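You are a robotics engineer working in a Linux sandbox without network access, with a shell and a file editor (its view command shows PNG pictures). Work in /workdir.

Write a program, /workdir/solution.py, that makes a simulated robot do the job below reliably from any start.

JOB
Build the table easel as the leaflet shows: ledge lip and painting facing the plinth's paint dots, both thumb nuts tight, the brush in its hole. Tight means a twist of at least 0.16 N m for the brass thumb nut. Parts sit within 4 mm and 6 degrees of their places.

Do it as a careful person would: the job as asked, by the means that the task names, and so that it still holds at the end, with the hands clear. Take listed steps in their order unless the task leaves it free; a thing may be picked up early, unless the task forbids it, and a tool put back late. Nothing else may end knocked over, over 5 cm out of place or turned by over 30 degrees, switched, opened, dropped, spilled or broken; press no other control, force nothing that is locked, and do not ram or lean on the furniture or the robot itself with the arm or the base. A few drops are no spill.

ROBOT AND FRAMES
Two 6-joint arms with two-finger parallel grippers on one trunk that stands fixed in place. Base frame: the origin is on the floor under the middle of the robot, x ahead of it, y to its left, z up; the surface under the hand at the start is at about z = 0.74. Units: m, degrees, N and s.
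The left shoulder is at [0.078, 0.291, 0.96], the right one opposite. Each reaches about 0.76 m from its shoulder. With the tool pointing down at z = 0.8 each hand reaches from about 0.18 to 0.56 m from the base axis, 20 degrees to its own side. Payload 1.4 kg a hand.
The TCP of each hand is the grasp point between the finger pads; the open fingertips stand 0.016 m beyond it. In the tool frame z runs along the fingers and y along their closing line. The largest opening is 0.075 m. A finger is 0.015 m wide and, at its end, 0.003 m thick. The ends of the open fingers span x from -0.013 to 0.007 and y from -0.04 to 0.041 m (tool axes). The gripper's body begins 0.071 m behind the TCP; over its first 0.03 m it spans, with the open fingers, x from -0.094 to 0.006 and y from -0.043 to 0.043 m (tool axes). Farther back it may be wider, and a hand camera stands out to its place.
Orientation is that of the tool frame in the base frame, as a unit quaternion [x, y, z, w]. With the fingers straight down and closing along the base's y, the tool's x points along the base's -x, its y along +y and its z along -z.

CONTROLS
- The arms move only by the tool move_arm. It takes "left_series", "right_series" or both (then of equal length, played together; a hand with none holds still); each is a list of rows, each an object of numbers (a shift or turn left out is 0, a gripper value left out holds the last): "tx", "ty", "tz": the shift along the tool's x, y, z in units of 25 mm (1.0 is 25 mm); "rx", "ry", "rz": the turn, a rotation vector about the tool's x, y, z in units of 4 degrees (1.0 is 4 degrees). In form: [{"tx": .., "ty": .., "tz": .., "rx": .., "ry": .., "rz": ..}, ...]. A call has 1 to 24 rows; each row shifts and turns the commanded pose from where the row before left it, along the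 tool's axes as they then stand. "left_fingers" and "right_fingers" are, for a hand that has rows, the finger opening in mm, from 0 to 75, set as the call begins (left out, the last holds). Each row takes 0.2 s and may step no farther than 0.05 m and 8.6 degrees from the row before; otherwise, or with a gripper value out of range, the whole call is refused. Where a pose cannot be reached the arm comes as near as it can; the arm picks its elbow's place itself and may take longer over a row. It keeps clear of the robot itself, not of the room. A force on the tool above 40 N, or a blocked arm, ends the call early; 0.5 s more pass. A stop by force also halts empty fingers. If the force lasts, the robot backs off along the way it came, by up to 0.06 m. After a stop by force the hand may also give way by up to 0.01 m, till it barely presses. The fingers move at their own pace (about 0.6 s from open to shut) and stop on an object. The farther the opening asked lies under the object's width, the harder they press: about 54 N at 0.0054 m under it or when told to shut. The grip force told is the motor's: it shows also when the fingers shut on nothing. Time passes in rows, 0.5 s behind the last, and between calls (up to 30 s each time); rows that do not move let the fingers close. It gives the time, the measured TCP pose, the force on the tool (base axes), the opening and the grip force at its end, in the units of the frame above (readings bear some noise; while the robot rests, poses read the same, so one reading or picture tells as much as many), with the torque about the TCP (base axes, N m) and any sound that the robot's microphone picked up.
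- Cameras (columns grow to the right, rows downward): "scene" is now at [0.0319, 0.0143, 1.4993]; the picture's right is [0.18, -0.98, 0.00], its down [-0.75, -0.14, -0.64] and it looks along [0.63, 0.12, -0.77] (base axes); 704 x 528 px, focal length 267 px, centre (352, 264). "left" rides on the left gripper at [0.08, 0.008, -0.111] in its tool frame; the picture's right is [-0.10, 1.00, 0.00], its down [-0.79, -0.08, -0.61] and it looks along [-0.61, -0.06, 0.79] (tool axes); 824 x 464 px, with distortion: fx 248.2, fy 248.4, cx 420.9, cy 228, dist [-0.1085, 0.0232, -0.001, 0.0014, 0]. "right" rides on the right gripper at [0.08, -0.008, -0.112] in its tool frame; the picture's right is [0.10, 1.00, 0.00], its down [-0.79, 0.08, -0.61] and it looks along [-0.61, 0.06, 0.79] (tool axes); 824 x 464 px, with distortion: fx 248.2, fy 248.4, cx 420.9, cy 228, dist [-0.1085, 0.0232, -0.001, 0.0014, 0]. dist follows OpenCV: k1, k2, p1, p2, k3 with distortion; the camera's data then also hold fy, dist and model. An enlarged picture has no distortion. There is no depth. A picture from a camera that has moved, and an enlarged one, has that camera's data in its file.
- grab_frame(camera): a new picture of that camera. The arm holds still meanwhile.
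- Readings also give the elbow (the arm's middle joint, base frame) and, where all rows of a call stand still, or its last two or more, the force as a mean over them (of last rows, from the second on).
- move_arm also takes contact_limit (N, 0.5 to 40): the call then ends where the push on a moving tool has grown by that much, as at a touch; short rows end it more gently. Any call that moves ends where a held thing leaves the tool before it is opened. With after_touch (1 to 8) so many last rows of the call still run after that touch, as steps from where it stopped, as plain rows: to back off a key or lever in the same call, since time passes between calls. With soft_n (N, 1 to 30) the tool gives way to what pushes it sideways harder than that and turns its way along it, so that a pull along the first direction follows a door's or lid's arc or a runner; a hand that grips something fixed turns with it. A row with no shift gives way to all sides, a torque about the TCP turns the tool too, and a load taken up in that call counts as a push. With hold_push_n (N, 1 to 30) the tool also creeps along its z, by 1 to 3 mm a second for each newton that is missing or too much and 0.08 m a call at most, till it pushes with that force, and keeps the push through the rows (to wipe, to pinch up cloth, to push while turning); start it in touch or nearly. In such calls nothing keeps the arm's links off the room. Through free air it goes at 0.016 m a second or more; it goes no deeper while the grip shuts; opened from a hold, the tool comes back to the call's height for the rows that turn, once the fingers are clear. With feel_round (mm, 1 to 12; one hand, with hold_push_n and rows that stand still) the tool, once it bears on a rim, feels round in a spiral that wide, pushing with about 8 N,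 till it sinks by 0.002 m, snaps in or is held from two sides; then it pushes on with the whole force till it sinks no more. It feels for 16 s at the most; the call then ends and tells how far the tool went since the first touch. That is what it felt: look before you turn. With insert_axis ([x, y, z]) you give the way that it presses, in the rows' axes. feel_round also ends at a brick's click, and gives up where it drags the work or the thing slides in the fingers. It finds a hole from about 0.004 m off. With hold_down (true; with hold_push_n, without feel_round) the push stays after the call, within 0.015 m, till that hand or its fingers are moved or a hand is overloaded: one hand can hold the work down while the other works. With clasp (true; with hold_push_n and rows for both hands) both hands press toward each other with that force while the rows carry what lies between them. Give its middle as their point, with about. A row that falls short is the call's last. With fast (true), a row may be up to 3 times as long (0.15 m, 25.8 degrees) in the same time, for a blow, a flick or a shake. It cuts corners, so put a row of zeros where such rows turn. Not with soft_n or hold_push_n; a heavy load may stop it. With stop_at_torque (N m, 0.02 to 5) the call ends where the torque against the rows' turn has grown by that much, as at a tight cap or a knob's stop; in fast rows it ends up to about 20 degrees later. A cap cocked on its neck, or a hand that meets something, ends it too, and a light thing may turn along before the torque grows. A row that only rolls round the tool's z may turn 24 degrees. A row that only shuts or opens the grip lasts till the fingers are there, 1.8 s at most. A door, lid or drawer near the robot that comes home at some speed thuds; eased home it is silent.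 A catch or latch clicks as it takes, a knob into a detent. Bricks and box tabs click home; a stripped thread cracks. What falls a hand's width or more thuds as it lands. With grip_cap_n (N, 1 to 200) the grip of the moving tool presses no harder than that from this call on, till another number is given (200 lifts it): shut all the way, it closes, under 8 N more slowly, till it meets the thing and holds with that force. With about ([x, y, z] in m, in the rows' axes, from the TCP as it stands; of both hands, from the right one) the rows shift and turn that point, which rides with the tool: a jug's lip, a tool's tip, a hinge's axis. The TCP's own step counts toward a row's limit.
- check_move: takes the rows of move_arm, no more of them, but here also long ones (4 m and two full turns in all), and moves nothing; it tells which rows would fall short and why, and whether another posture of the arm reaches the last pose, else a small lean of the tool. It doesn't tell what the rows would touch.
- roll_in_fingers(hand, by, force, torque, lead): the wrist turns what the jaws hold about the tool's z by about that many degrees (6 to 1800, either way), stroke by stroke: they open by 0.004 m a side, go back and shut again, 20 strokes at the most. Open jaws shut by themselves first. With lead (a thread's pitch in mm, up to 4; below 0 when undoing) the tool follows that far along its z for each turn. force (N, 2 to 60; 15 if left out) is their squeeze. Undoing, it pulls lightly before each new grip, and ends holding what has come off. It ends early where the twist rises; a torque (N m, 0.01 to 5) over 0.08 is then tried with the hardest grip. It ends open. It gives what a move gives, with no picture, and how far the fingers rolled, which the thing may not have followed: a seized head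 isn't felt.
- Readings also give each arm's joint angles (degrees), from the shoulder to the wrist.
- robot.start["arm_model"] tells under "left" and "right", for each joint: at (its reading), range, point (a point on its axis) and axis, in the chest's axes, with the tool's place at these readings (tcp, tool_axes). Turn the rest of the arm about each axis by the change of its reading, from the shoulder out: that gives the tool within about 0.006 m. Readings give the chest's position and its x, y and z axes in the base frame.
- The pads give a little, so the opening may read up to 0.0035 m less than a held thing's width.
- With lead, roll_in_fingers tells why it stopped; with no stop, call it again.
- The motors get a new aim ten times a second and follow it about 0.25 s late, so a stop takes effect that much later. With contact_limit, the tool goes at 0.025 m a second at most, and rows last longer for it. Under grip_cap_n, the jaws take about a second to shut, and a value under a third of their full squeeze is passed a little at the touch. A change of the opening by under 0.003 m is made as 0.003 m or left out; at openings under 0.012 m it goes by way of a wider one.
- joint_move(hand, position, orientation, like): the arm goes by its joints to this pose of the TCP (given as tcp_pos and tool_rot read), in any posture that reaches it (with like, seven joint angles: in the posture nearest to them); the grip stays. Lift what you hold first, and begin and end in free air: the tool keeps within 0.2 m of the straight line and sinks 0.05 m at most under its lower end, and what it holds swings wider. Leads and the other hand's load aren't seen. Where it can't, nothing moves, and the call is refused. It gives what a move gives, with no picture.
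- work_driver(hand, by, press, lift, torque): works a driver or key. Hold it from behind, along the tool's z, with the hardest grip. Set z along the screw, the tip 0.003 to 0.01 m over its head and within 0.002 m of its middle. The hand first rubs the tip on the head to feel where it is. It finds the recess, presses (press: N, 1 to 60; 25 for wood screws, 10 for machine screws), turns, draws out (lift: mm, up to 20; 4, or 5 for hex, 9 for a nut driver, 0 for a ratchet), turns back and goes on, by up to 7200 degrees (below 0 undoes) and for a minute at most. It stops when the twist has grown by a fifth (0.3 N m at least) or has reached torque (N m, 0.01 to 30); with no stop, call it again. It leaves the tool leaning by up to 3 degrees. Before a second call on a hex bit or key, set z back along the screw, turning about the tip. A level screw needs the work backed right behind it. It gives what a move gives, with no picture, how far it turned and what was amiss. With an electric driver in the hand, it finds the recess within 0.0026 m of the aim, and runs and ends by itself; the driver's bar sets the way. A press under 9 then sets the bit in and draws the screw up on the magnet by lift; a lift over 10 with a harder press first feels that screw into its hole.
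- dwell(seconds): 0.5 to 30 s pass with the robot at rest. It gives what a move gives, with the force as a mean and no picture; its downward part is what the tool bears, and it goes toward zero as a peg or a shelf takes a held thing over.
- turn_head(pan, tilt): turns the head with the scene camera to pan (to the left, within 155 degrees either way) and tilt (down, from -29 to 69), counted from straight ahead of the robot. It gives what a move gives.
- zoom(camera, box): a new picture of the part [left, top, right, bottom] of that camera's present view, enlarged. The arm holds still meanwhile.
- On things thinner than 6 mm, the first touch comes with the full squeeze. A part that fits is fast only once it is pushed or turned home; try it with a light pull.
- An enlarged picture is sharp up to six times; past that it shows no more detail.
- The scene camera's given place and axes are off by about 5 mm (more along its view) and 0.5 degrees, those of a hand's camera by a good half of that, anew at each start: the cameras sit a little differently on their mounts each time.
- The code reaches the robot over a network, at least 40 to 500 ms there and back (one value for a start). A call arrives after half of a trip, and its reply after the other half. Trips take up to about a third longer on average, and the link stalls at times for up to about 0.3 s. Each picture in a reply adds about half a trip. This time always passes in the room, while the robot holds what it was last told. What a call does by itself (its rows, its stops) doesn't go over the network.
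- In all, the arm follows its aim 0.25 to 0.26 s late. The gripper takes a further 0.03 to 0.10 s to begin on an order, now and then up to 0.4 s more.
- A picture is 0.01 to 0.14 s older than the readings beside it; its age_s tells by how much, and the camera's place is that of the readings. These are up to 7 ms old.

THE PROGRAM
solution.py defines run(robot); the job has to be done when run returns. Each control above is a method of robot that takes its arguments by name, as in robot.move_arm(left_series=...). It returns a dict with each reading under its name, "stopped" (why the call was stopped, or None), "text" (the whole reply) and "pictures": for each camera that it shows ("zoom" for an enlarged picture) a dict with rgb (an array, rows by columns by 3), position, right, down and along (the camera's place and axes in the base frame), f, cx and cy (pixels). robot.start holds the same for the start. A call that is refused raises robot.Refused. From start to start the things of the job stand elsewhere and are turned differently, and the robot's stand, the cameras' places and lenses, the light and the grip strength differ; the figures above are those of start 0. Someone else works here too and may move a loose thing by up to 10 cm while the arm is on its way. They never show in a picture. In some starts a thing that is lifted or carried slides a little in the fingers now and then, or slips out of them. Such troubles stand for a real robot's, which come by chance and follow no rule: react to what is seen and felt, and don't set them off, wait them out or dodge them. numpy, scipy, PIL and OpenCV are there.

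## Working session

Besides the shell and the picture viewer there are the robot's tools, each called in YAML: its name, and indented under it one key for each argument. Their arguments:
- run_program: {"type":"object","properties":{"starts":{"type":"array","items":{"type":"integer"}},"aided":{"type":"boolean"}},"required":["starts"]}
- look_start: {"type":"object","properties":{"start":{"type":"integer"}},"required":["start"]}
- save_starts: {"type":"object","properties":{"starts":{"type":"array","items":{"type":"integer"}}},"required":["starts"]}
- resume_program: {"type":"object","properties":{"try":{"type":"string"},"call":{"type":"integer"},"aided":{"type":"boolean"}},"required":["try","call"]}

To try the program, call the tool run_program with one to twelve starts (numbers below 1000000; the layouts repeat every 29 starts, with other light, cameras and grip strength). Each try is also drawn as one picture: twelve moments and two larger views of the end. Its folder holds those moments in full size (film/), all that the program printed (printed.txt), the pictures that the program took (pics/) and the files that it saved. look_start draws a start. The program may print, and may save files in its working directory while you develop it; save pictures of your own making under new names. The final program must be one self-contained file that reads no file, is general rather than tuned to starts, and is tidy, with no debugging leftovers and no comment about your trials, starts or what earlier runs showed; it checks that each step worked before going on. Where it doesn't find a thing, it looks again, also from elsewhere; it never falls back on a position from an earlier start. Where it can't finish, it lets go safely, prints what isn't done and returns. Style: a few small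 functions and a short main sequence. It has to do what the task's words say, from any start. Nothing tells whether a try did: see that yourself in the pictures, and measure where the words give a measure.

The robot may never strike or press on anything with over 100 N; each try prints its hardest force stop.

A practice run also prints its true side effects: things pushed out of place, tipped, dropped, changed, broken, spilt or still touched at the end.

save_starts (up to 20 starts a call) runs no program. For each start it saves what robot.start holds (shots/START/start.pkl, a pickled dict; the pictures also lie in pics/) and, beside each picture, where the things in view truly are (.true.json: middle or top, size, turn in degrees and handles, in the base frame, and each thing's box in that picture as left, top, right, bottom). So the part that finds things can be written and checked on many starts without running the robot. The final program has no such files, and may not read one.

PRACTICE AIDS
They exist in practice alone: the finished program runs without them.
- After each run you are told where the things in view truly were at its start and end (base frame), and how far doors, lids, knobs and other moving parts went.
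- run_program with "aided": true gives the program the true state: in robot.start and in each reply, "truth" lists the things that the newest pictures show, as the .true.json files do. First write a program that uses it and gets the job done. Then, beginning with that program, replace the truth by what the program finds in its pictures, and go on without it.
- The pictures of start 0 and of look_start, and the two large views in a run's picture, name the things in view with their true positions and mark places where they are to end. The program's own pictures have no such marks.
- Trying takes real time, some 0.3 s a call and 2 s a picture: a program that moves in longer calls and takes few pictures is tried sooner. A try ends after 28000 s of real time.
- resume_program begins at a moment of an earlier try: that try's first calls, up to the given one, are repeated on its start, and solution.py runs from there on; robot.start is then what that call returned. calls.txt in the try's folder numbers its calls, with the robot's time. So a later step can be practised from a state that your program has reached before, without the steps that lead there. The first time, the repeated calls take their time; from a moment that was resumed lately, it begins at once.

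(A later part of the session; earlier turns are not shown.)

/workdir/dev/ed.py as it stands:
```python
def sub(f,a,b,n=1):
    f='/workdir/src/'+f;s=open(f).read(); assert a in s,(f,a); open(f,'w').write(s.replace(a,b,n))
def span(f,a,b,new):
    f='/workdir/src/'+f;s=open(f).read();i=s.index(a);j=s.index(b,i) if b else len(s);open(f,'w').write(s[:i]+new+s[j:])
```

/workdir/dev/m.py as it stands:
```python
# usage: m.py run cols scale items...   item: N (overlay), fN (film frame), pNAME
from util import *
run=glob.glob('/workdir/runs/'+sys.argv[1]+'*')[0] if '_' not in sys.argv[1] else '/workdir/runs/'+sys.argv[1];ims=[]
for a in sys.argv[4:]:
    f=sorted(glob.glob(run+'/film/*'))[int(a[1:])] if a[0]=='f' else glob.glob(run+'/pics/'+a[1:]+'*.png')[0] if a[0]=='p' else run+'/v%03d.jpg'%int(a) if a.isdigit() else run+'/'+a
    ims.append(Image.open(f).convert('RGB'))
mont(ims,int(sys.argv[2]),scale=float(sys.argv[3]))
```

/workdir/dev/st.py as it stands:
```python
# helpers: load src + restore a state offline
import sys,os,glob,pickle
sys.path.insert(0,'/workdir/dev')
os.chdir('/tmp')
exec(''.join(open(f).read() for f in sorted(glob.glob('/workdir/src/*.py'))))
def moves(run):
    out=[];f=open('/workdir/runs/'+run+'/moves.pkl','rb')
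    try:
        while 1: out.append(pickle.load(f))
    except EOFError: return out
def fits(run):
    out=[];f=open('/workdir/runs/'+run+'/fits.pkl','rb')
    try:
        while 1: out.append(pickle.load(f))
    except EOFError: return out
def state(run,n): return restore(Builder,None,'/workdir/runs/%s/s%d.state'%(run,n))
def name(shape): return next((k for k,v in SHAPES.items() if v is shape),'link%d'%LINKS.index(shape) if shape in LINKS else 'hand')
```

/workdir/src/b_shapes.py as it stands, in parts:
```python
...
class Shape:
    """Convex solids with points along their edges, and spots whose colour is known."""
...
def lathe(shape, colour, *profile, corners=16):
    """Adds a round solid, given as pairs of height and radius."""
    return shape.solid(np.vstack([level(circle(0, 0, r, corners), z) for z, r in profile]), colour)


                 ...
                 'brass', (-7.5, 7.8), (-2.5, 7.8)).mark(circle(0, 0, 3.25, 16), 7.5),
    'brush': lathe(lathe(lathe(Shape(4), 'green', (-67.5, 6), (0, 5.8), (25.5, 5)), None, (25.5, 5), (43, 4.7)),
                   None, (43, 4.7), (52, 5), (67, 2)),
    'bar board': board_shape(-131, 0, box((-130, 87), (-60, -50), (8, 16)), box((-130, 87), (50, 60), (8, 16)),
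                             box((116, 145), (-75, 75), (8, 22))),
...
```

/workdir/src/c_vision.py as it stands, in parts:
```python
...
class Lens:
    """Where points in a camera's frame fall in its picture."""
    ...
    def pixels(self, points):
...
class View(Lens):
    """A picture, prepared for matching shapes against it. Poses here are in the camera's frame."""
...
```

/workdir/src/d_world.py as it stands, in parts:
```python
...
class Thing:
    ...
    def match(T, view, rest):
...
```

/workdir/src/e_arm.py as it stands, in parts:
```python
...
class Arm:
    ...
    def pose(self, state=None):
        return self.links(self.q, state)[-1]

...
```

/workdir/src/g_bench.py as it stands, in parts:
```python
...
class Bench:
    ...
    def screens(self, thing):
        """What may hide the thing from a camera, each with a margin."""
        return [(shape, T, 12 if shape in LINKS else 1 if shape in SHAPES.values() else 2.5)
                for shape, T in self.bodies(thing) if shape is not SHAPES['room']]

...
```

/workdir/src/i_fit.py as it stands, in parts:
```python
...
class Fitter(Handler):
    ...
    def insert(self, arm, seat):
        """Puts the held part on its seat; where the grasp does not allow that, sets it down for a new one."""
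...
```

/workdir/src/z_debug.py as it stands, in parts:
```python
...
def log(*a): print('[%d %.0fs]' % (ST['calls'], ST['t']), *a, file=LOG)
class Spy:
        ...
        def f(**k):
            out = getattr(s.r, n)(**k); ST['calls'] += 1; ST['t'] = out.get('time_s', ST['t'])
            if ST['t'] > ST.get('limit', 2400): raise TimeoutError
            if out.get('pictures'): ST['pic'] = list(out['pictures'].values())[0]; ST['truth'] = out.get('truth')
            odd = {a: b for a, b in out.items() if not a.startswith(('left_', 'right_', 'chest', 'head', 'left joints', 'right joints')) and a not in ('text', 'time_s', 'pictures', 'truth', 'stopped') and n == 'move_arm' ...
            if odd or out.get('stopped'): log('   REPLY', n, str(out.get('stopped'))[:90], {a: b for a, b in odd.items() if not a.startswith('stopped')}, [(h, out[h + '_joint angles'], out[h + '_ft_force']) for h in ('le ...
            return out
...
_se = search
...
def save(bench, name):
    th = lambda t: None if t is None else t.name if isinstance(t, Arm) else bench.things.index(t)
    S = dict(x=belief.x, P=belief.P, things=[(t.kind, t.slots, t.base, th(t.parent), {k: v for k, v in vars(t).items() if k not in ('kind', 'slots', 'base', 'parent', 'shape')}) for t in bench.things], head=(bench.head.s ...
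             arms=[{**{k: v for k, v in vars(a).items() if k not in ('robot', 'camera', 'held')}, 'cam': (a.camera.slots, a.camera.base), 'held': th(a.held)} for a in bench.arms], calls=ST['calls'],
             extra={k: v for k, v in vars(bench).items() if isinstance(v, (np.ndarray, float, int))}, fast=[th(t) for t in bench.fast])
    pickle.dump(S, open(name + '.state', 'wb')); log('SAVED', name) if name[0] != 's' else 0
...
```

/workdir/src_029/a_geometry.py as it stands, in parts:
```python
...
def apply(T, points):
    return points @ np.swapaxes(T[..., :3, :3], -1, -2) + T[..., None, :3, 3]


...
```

```bash
cd /workdir; awk '/STEP 14/,/END/' runs/039_start100/log.txt | cut -c1-150 | grep -v "obs plinth\|REPLY" | head -64; grep "brush" runs/039_start100/log.txt | head -3
```

```text
[721 1414s] STEP 14 fit ['brush'] cpu 106
[721 1414s]   choose brush [627.6 -316.4 815.1] -85.0 0.6 right tilt 50 skew 0
[725 1423s]   obs brush right v219 OK 0.62 [-4.2 3.1 6.0 -0.4 0.4 -0.1] -> [624.1 -314.3 819.0]
[725 1423s]   search brush right v219 0.74 [634.1 -334.4 817.4 -0.0 0.1 -13.7]
[725 1423s]   choose brush [634.1 -334.4 817.4] -85.0 0.6 right tilt 50 skew 0
[728 1430s]   obs brush right v220 OK 0.69 [-6.8 16.0 4.0 0.5 0.1 0.2] -> [628.6 -321.1 818.2]
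[730 1432s]   obs brush right v221 FAIL 0.41 [-1.8 0.3 -0.0 -0.3 -0.0 -0.0] -> [628.6 -321.1 818.2]
[731 1432s]   search brush right v222 0.61 [614.8 -314.4 815.5 0.0 0.0 -86.4]
[732 1432s]   search brush right v223 0.66 [680.5 -327.7 809.6 -0.9 0.0 -18.0]
[732 1432s] TROUBLE the brush was not where it had been ['attempt', 'fit', 'pick', 'pick']
[732 1432s]   choose brush [680.5 -327.7 809.6] -85.0 0.6 right tilt 50 skew 0
[735 1438s]   obs brush right v224 OK 0.53 [0.9 -3.9 1.4 0.8 -0.3 -0.1] -> [680.4 -330.9 809.7]
[735 1438s]   search brush right v224 0.57 [680.4 -330.9 809.7 -0.4 -0.5 -18.0]
[737 1441s]   obs brush right v225 OK 0.58 [2.3 -0.2 1.9 0.7 0.3 0.0] -> [681.5 -331.2 809.8]
[737 1441s]   search brush right v225 0.65 [681.5 -331.2 809.8 -0.2 -0.3 -18.0]
[742 1453s]   settle 4 [-0.4 0.0 -0.7] [-0.0 0.3 0.1] droop [-7.3 -6.7 -6.6 0.1 0.6 -1.1]
[744 1455s] TROUBLE the brush was not gripped ['run', 'attempt', 'fit', 'pick']
[745 1457s]   choose brush [681.5 -331.2 809.8] -85.0 0.6 right tilt 50 skew 0
[748 1460s]   obs brush right v226 FAIL 0.43 [-8.4 -0.2 -0.7 0.4 -0.1 0.5] -> [681.5 -331.2 809.8]
[748 1460s]   search brush right v226 0.61 [681.5 -331.2 809.8 -0.2 -0.3 -18.0]
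[749 1460s]   search brush right v227 0.55 [686.2 -338.8 810.2 -0.6 -3.9 171.1]
[750 1460s]   search brush right v228 0.61 [686.2 -338.8 810.2 -0.6 -3.9 171.1]
[750 1460s]   search brush right v227 0.68 [635.3 -321.7 815.5 -0.4 -5.0 152.0]
[751 1460s]   search brush right v229 0.68 [635.3 -322.0 815.4 1.8 5.2 -176.9]
[751 1460s] TROUBLE the brush was not where it had been ['run', 'attempt', 'fit', 'pick']
[752 1468s]   choose brush [635.3 -322.0 815.4] -85.0 0.6 right tilt 50 skew 0
[755 1473s]   obs brush right v230 FAIL 0.40 [2.0 1.3 2.5 0.2 2.0 0.2] -> [635.3 -322.0 815.4]
[755 1473s]   search brush right v230 0.71 [647.5 -330.9 815.1 -1.3 -0.4 -134.9]
[755 1473s]   choose brush [647.5 -330.9 815.1] -85.0 0.6 right tilt 50 skew 0
[758 1478s]   obs brush right v231 OK 0.83 [-1.5 -3.7 0.3 0.2 1.1 0.0] -> [646.3 -333.8 815.3]
[760 1481s]   obs brush right v232 OK 0.64 [0.0 0.8 1.6 0.3 0.4 0.0] -> [646.2 -333.4 815.6]
[762 1485s]   settle 1 [0.5 -0.8 -1.3] [-0.7 -0.2 -0.7] droop [-5.1 -5.2 -1.7 0.1 0.0 -0.6]
[764 1487s] TROUBLE the brush was not gripped ['attempt', 'fit', 'pick', 'pick']
[765 1490s]   choose brush [646.2 -333.4 815.6] -85.0 0.6 right tilt 50 skew 0
[768 1494s]   obs brush right v233 OK 0.60 [-10.4 15.2 3.0 2.1 0.2 -1.7] -> [634.9 -319.1 816.4]
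[768 1494s]   search brush right v233 0.76 [647.1 -329.6 813.3 0.6 0.2 -103.4]
[768 1494s]   choose brush [647.1 -329.6 813.3] -85.0 0.6 right tilt 50 skew 0
[771 1500s]   obs brush right v234 OK 0.68 [-3.4 2.2 4.3 1.2 3.4 0.1] -> [644.7 -329.3 814.4]
[773 1502s]   obs brush right v235 OK 0.65 [0.3 -3.5 -0.8 0.2 0.9 -0.0] -> [644.9 -331.1 814.3]
[774 1504s]   settle 0 [-1.1 -1.0 -0.8] [-0.3 0.0 -0.9] droop [-5.6 -6.0 -1.5 0.0 0.0 0.0]
[777 1508s]   obs brush right v236 OK 0.70 [-0.4 2.7 1.6 2.0 1.4 -0.1] -> [640.3 -329.6 842.9]
[777 1508s] PICKED brush right w 8.2 [0.2 -0.4 10.6]
[777 1508s] PICKED brush right w 8.2 [0.2 -0.4 10.6]
[781 1520s]   obs brush right v238 OK 0.58 [-1.1 -0.9 0.5 -0.5 1.1 0.0] -> [303.0 -50.4 846.0]
[783 1527s]   watch left True [406.8 71.2 1142.1]
[785 1527s]   obs brush right v239 OK 0.58 [-1.0 -0.9 0.0 -0.6 1.1 0.0] -> [302.1 -51.0 845.1]
[785 1527s]   obs brush left v240 FAIL 0.32 [-0.3 -0.5 0.3 -2.5 2.0 0.0] -> [302.1 -51.0 845.1]
[785 1527s]   obs brush right v239 OK 0.64 [-5.3 -5.5 -9.2 4.8 -4.3 0.1] -> [299.4 -53.8 835.4]
[785 1527s]   obs brush left v240 FAIL 0.41 [-4.4 -4.4 1.2 2.1 -2.3 -0.0] -> [299.4 -53.8 835.4]
[785 1527s]   inspect brush 1 [-9.0 -9.7 22.0] [1.8 -1.4 0.5]
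[789 1537s]   settle 3 [0.5 -0.5 -0.1] [-0.1 -0.1 -0.1] droop [1.0 1.2 1.5 0.4 -0.3 -1.0]
[791 1537s]   obs brush right v241 OK 0.66 [-1.9 -2.2 0.3 1.5 -1.2 0.1] -> [310.2 -42.0 838.8]
[791 1537s]   obs brush left v242 FAIL 0.32 [4.1 4.9 -2.0 -2.6 2.5 -0.0] -> [310.2 -42.0 838.8]
[791 1537s]   obs brush right v241 OK 0.56 [-6.9 -7.8 -7.9 0.9 -0.5 -0.0] -> [304.1 -48.4 830.9]
[791 1537s]   obs brush left v242 FAIL 0.00 [-2.8 -2.5 -0.5 -4.2 3.8 0.3] -> [304.1 -48.4 830.9]
[791 1537s]   inspect brush 1 [-4.6 -5.1 17.5] [1.8 -1.1 0.3]
[797 1544s]   settle 5 [-3.8 -3.0 -0.6] [-0.4 -1.1 -0.1] droop [8.0 8.2 3.3 -1.1 1.2 -2.1]
[799 1544s]   obs brush right v243 OK 0.58 [-0.6 -1.0 0.1 -1.1 0.7 -0.0] -> [306.3 -44.5 837.8]
[799 1544s]   obs brush left v244 FAIL 0.42 [-0.4 0.4 0.4 -0.5 1.1 -0.1] -> [306.3 -44.5 837.8]
[799 1544s]   obs brush right v243 FAIL 0.49 [-1.5 -2.1 -1.8 13.7 -13.0 0.1] -> [306.3 -44.5 837.8]
[799 1544s]   obs brush left v244 FAIL 0.00 [-3.9 -4.6 6.3 -1.0 1.1 0.8] -> [306.3 -44.5 837.8]
[799 1544s]   inspect brush 0 [-3.9 -3.7 24.3] [0.1 0.1 0.4]
[800 1546s] TROUBLE the right arm is out of reach, approached as far as the arm can ['line', 'follow', '_t', 'trace', 'send', 'call']
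[803 1549s] TROUBLE the right arm is out of reach, approached as far as the arm can ['withdraw', 'follow', '_t', 'trace', 'send', 'call']
[10 7s]   search brush scene v1 0.78 [626.0 -313.8 815.3 -0.2 -0.5 39.1]
[11 7s]   search brush scene v9 0.74 [626.1 -314.3 815.1 -1.4 0.6 176.3]
[721 1414s] STEP 14 fit ['brush'] cpu 106
```

```bash
cd /workdir; for s in 100 94 88; do awk '/STEP 9/,/PICKED/' runs/039_start$s/log.txt | cut -c1-170 ; done; python3 - <<'E'
import glob,re,collections,numpy as np
H={'upright':(8,8),'spacer':(15,15),'ledge':(25,108),'canvas':(6,65),'clamp bar':(16,108),'rail':(12,108),'nut':(14,14),'brush':(6,6)}
C=collections.defaultdict(list)
for d in sorted(glob.glob('/workdir/runs/03[89]_*')):
    for l in open(d+'/log.txt'):
        m=re.match(r'\[(\d+) (\d+)s\] SEATED ([a-z ]+) \[(.*?)\] \[(.*?)\]',l)
        if m:
            v=np.array([float(x) for x in m[5].split()]);h=H[m[3]];C[m[3]].append(round(v[2]+np.radians(abs(v[3])*h[1]+abs(v[4])*h[0]),1))
for k,v in C.items(): print(k,sorted(v)[-7:],np.median(v))
E
```

```text
[291 519s] STEP 9 fit ['canvas'] cpu 69
[291 519s]   choose canvas [624.6 335.9 797.9] 0.0 inf left tilt 40 skew 0
[291 519s]   choose canvas [624.6 335.9 797.9] None 3.1 left tilt 40 skew -16
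[295 530s]   obs canvas left v123 OK 1.00 [0.6 2.5 -0.5 0.2 0.0 -0.1] -> [625.3 337.6 797.7]
[297 532s]   obs canvas left v124 OK 0.98 [-1.6 0.7 -0.9 0.3 -0.3 0.0] -> [624.8 337.6 797.6]
[301 541s]   settle 3 [-1.2 -0.5 1.4] [0.3 -0.0 0.1] droop [1.1 1.0 -0.1 0.1 -0.2 0.0]
[306 547s]   obs canvas left v125 OK 1.00 [-0.0 -0.6 0.3 -0.0 0.2 0.1] -> [624.8 337.7 828.9]
[306 547s] PICKED canvas left w 11.0 [-0.2 -6.5 37.5]
[291 492s] STEP 9 fit ['canvas'] cpu 67
[291 492s]   choose canvas [635.1 376.6 797.7] 0.0 inf left tilt 40 skew 0
[291 492s]   choose canvas [635.1 376.6 797.7] None 3.3 left tilt 60 skew -16
[295 501s]   obs canvas left v124 OK 0.76 [-4.1 -2.6 2.1 0.3 0.7 -1.1] -> [633.0 376.3 798.8]
[297 503s]   obs canvas left v125 OK 0.81 [-0.4 1.9 0.6 -0.5 -0.2 0.4] -> [632.6 376.0 798.8]
[300 509s]   settle 2 [-0.5 -0.3 -0.3] [0.0 0.0 -0.1] droop [0.8 -0.3 -0.1 0.0 0.1 0.1]
[302 512s]    REPLY move_arm stopped in row 5 (left hand): the held thing left the tool; the commanded pose is now the  {} [('left', [4.4, 61.3, 0.0, 53.9, 41.9, 146.1, 6
[302 512s] TROUBLE the left arm stopped in row 5 (left hand): the held thing left the tool; the commanded pose is now the measured one ['line', 'follow', '_t', 'trace', '
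[305 515s]   obs canvas left v126 FAIL 0.48 [-0.5 0.1 -0.0 3.0 -1.9 0.8] -> [629.1 376.1 825.7]
[305 515s]   obs canvas left v126 FAIL 0.41 [-2.6 -4.9 11.0 4.8 -2.8 0.5] -> [629.1 376.1 825.7]
[305 515s]   obs canvas left v126 OK 0.55 [-2.7 -5.1 11.3 5.2 -3.0 0.5] -> [626.9 371.5 837.0]
[305 515s] PICKED canvas left w 11.2 [1.3 -0.6 21.0]
[313 571s] STEP 9 fit ['canvas'] cpu 71
[313 571s]   choose canvas [576.9 304.0 798.0] 0.0 3.7 left tilt 40 skew 16
[317 580s]   obs canvas left v122 OK 0.94 [1.5 1.3 1.1 -0.1 0.1 -0.1] -> [578.3 304.7 798.1]
[319 583s]   obs canvas left v123 OK 0.90 [-0.1 -1.2 0.3 0.3 0.1 -0.1] -> [578.3 304.5 798.2]
[325 595s]   settle 5 [0.7 -0.3 1.1] [-0.1 0.1 -0.1] droop [-0.9 -2.0 1.5 0.1 0.0 -0.2]
[327 599s]    REPLY move_arm stopped in row 6 (left hand): the held thing left the tool; the commanded pose is now the  {} [('left', [-7.8, 64.2, 0.0, 37.3, 77.3, 52.0, -
[327 599s] TROUBLE the left arm stopped in row 6 (left hand): the held thing left the tool; the commanded pose is now the measured one ['line', 'follow', '_t', 'trace', '
[330 602s]   obs canvas left v124 OK 0.81 [0.4 0.7 -6.0 -0.5 0.3 0.2] -> [577.1 305.5 821.7]
[330 602s] PICKED canvas left w 10.9 [-0.5 3.3 41.8]
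upright [np.float64(0.6), np.float64(0.6), np.float64(0.6), np.float64(0.7), np.float64(0.7), np.float64(0.9), np.float64(1.2)] 0.1
spacer [np.float64(0.5), np.float64(0.5), np.float64(0.5), np.float64(0.6), np.float64(0.7), np.float64(0.9), np.float64(1.1)] 0.1
ledge [np.float64(-0.1), np.float64(-0.0), np.float64(-0.0), np.float64(-0.0), np.float64(0.3), np.float64(0.3), np.float64(0.9)] -0.4
canvas [np.float64(-0.1), np.float64(-0.1), np.float64(0.3), np.float64(0.5), np.float64(0.6), np.float64(0.9), np.float64(5.2)] -0.4
clamp bar [np.float64(0.1), np.float64(0.1), np.float64(0.1), np.float64(0.7), np.float64(0.7), np.float64(1.2), np.float64(3.9)] -0.1
rail [np.float64(-0.3), np.float64(-0.1), np.float64(-0.0), np.float64(-0.0), np.float64(0.1), np.float64(0.2), np.float64(0.2)] -0.55
nut [np.float64(0.0), np.float64(-0.0), np.float64(0.1), np.float64(0.3), np.float64(0.3), np.float64(0.4), np.float64(0.4)] -0.8
brush [np.float64(1.5), np.float64(1.5), np.float64(1.6), np.float64(1.8), np.float64(1.8), np.float64(1.8), np.float64(1.9)] 1.3
```

```bash
cd /workdir/dev; export OMP_NUM_THREADS=1; python3 m.py 039_start100 3 0.6 219 220 221 223 225 231 235 236 239; grep -h "obs brush" ../runs/03[89]*/log.txt | awk '{print $5,$7,$8}' | grep -v scene | sort | awk '{printf "%s ",$3}' | tr ' ' '\n' | sort -n | awk '{a[NR]=$1} END{for(i=1;i<=10;i++) printf "%s ",a[int(NR*i/10)]}'
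```

```text
0.61 0.66 0.68 0.71 0.74 0.76 0.78 0.81 0.85 0.99 
```

View /tmp/m.png

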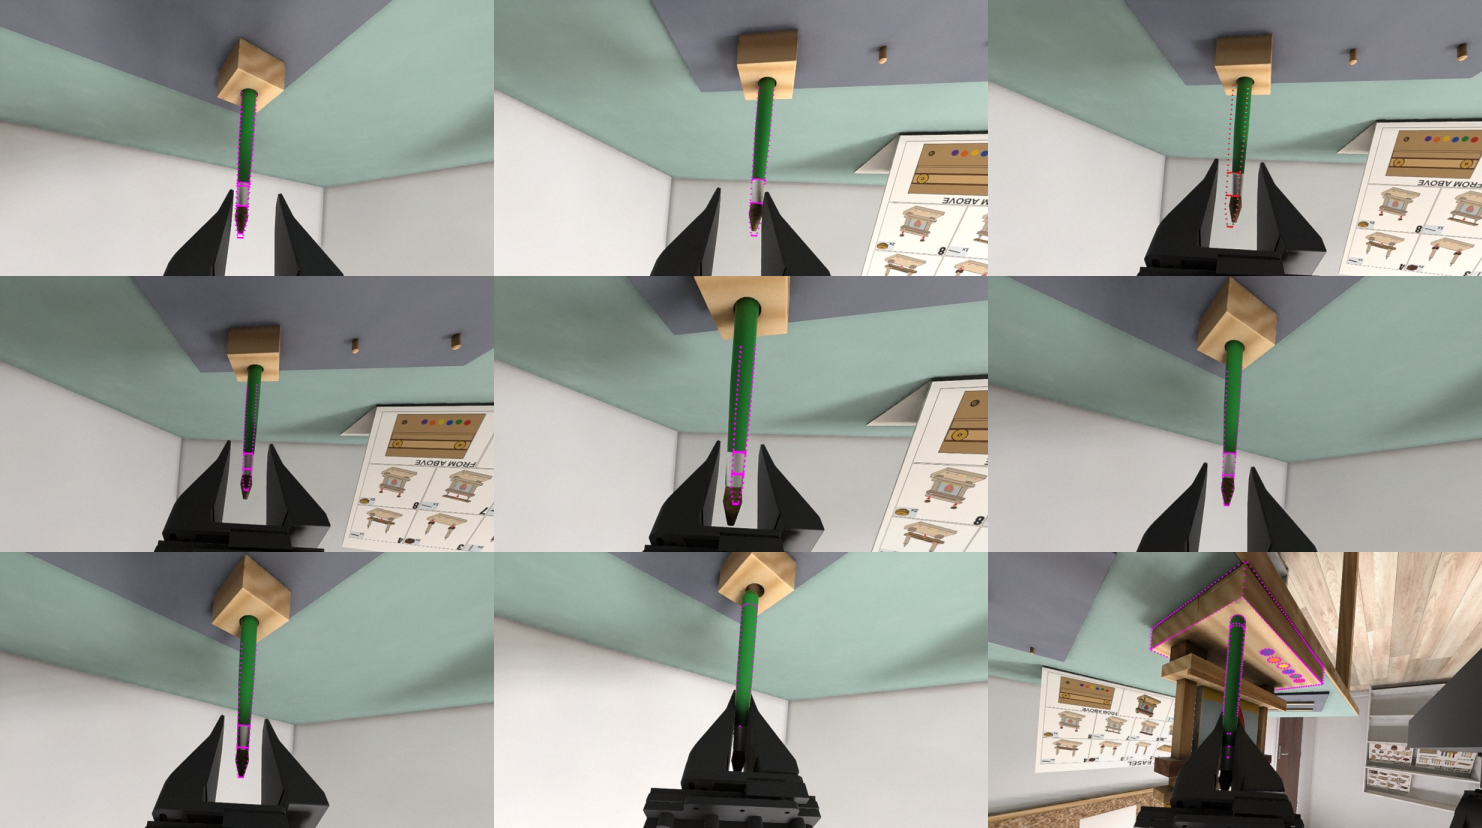

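```bash
cd /workdir/dev; export OMP_NUM_THREADS=1 OPENBLAS_NUM_THREADS=1; cat > br.py <<'E'
from st import *
from PIL import Image
TR={69:(475,-165),70:(520,-279),72:(525,-315),73:(575,-315),74:(575,-315),75:(475,-365),77:(475,-315),88:(575,-365),89:(537,-278),100:(625,-315)}
out=[]
for s,(x,y) in TR.items():
    run='039_start%d'%s
    F=[f for f in fits(run) if f[1]=='brush' and f[2]!='scene' and not f[6]][:2]
    ps=sorted(glob.glob('/workdir/runs/%s/pics/*.png'%run),key=lambda f:int(f.split('/')[-1].split('_')[0]));ps=[p for p in ps if not p.split('/')[-1].startswith('000')]
    no,_,_,o,pic,q,_,C,T=F[1 if s!=100 else 0]
    rgb=np.array(Image.open(ps[no-1]).convert('RGB'));L=Lens({**pic,'rgb':rgb})
    c=np.array([x,y,815.5]);ray=c-C[:3,3];side=np.cross([0,0,1],ray);side/=norm(side)
    u,z=np.meshgrid(np.arange(-12,12,1/6),np.arange(75,-75,-1/6))
    P=c+u[...,None]*side+z[...,None]*[0,0,1]
    px=np.float32(L.pixels(apply(inv(C),P.reshape(-1,3))).reshape(u.shape+(2,)))
    im=cv2.remap(rgb,px,None,cv2.INTER_CUBIC)
    for zz in range(-70,71,10): im[int((75-zz)*6),:10]=(255,0,0)
    im[450,:25]=(255,0,0)
    out.append(im);print(s,no,(C@o[1])[:3,3]-c,'%.2f'%o[0],'elev %.0f dist %.0f'%(np.degrees(np.arcsin(-ray[2]/norm(ray))),norm(ray)))
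Image.fromarray(np.hstack(out)).save('/tmp/m.png')
E
python3 br.py
```

```text
69 231 [7.4 1.0 -1.2] 0.77 elev 42 dist 152
70 217 [1.7 5.2 1.3] 0.72 elev 42 dist 153
72 252 [2.3 -5.6 1.2] 0.70 elev 44 dist 161
73 226 [2.1 -6.3 1.8] 0.75 elev 44 dist 160
74 208 [-1.0 -8.7 2.1] 0.67 elev 44 dist 156
75 250 [-1.7 -7.3 0.4] 0.70 elev 46 dist 157
77 251 [10.9 2.7 -1.8] 0.67 elev 44 dist 160
88 218 [6.6 -2.2 1.8] 0.77 elev 43 dist 150
89 237 [2.5 -3.8 0.5] 0.77 elev 43 dist 161
100 219 [-1.4 1.8 5.0] 0.62 elev 20 dist 175
```

View /tmp/m.png

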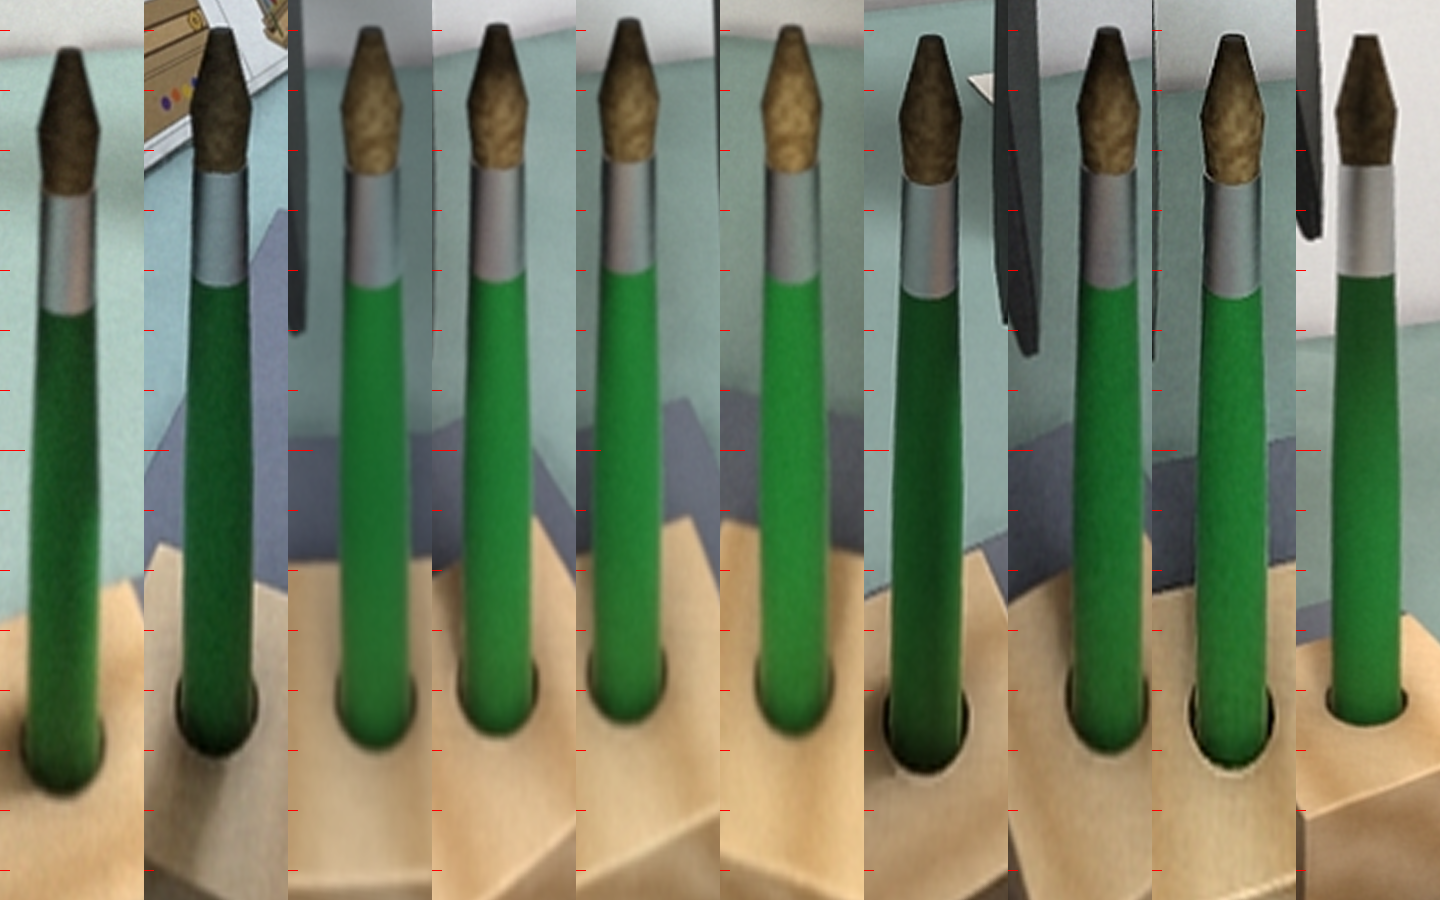

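```bash
cd /workdir/dev; export OMP_NUM_THREADS=1 OPENBLAS_NUM_THREADS=1; python3 - <<'E'
import sys; sys.path.insert(0,'/workdir/dev')
from ed import *
span('b_shapes.py',"    'brush': lathe(","    'bar board'","""    'brush': lathe(lathe(lathe(Shape(3), 'green', (-67.5, 5.8), (-5, 5.8), (28.5, 4.7)), None, (28.5, 4.7), (46.8, 4.5)),
                   None, (46.8, 4.4), (54.5, 5.1), (67.5, 2)),
""")
E
cat > br2.py <<'E'
from st import *
import st
from PIL import Image
TR={69:(475,-165),70:(520,-279),72:(525,-315),73:(575,-315),74:(575,-315),75:(475,-365),77:(475,-315),88:(575,-365),89:(537,-278),100:(625,-315)}
for s,(x,y) in TR.items():
    run='039_start%d'%s;b=state(run,14);br=b.parts[1]
    F=[f for f in fits(run) if f[1]=='brush' and f[2]!='scene' and not f[6]][:2 if s!=100 else 9]
    ps=sorted(glob.glob('/workdir/runs/%s/pics/*.png'%run),key=lambda f:int(f.split('/')[-1].split('_')[0]));ps=[p for p in ps if not p.split('/')[-1].startswith('000')]
    line=''
    for no,_,cam,o,pic,q,_,C,T in F:
        arm=b.arms[cam=='right'];arm.q=q;arm.opening=32
        v=View({**pic,'rgb':np.array(Image.open(ps[no-1]).convert('RGB'))},arm.camera)
        sc=st._se(br,[v],np.array([x,y,815]),80,b.screens(br),0.3)
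        line+=' | %.2f %s'%(sc,br.pose()[:3,3]-[x,y,815.5])
    print(s,line)
E
python3 br2.py; python3 - <<'E'
import glob,re,collections,numpy as np
C=collections.defaultdict(list)
for d in sorted(glob.glob('/workdir/runs/039_*')):
    for l in open(d+'/log.txt'):
        m=re.match(r'\[(\d+) (\d+)s\]\s+obs ([a-z ]+) (left|right|scene) v(\d+) (OK|FAIL) ([\d.]+)',l)
        if m and float(m[7])>0: C[m[3],m[4]=='scene'].append(float(m[7]))
for k,v in sorted(C.items()): print(k,len(v),np.percentile(v,[5,25,50,75]).round(2))
E
```

```text
69  | 0.71 [-0.8 -1.4 -0.2] | 0.79 [-1.6 -1.0 0.0]
70  | 0.78 [-2.2 0.2 1.7] | 0.80 [-2.4 0.0 0.9]
72  | 0.76 [0.7 -0.7 0.5] | 0.74 [0.3 1.1 1.2]
73  | 0.75 [-2.7 1.3 1.3] | 0.77 [-1.6 -2.6 0.0]
74  | 0.73 [-2.7 -7.3 -0.7] | 0.75 [-3.0 -4.8 1.3]
75  | 0.73 [-1.7 -3.6 -0.1] | 0.76 [-1.8 -2.9 0.2]
77  | 0.77 [-0.1 -2.7 0.8] | 0.74 [-1.5 -1.3 1.1]
88  | 0.78 [2.2 3.0 1.7] | 0.80 [1.9 3.1 1.2]
89  | 0.78 [1.4 -0.0 -1.7] | 0.86 [-0.7 2.4 1.6]
100  | 0.77 [0.9 -2.1 0.9] | 0.90 [5.5 -2.7 1.6] | 0.71 [65.7 -10.9 -7.4] | 0.75 [6.2 -0.0 0.5] | 0.69 [7.7 -3.6 0.1] | 0.74 [18.2 -6.5 -0.5] | 0.97 [16.1 -6.2 0.1] | 0.81 [16.7 -11.2 -0.0] | 0.77 [18.2 -12.0 0.2]
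('bar board', True) 12 [0.65 0.68 0.71 0.73]
('brush', False) 170 [0.41 0.65 0.72 0.79]
('brush', True) 38 [0.24 0.59 0.71 0.75]
('canvas', False) 185 [0.62 0.77 0.87 0.95]
('canvas', True) 85 [0.69 0.83 0.87 0.92]
('clamp bar', False) 233 [0.66 0.78 0.85 0.9 ]
('clamp bar', True) 89 [0.77 0.83 0.89 0.93]
('leaflet', True) 12 [0.79 0.83 0.84 0.89]
('ledge', False) 228 [0.56 0.64 0.7  0.76]
('ledge', True) 80 [0.52 0.67 0.75 0.82]
('nut', False) 394 [0.65 0.76 0.83 0.89]
('nut', True) 84 [0.74 0.8  0.83 0.87]
('plinth', False) 446 [0.7  0.81 0.89 0.97]
('plinth', True) 279 [0.8  0.85 0.89 0.94]
('rail', False) 334 [0.72 0.83 0.89 0.96]
('rail', True) 97 [0.75 0.88 0.95 0.98]
('spacer', False) 333 [0.7  0.8  0.86 0.92]
('spacer', True) 41 [0.12 0.64 0.8  0.91]
('upright', False) 776 [0.66 0.78 0.86 0.93]
('upright', True) 239 [0.49 0.81 0.86 0.91]
('upright board', True) 12 [0.74 0.77 0.79 0.81]
```

```bash
cd /workdir/dev; export OMP_NUM_THREADS=1; grep "obs ledge" ../runs/039_start75/log.txt | awk '{print $5,$6,$7,$8}' | tr '\n' ';'; python3 m.py 039_start75 2 1.0 118 119 120 123
```

```text
right v93 OK 0.67;right v94 OK 0.52;right v95 OK 0.52;right v97 OK 0.54;right v98 OK 0.50;left v99 OK 0.63;scene v100 OK 0.80;right v101 OK 0.53;left v102 OK 0.63;scene v103 OK 0.75;right v104 OK 0.53;left v105 OK 0.56;scene v106 OK 0.70;left v107 OK 0.66;scene v108 OK 0.89;right v114 OK 0.66;scene v115 OK 0.77;right v116 OK 0.61;scene v117 OK 0.76;right v118 OK 0.60;scene v119 OK 0.74;right v120 OK 0.56;scene v121 OK 0.74;
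```

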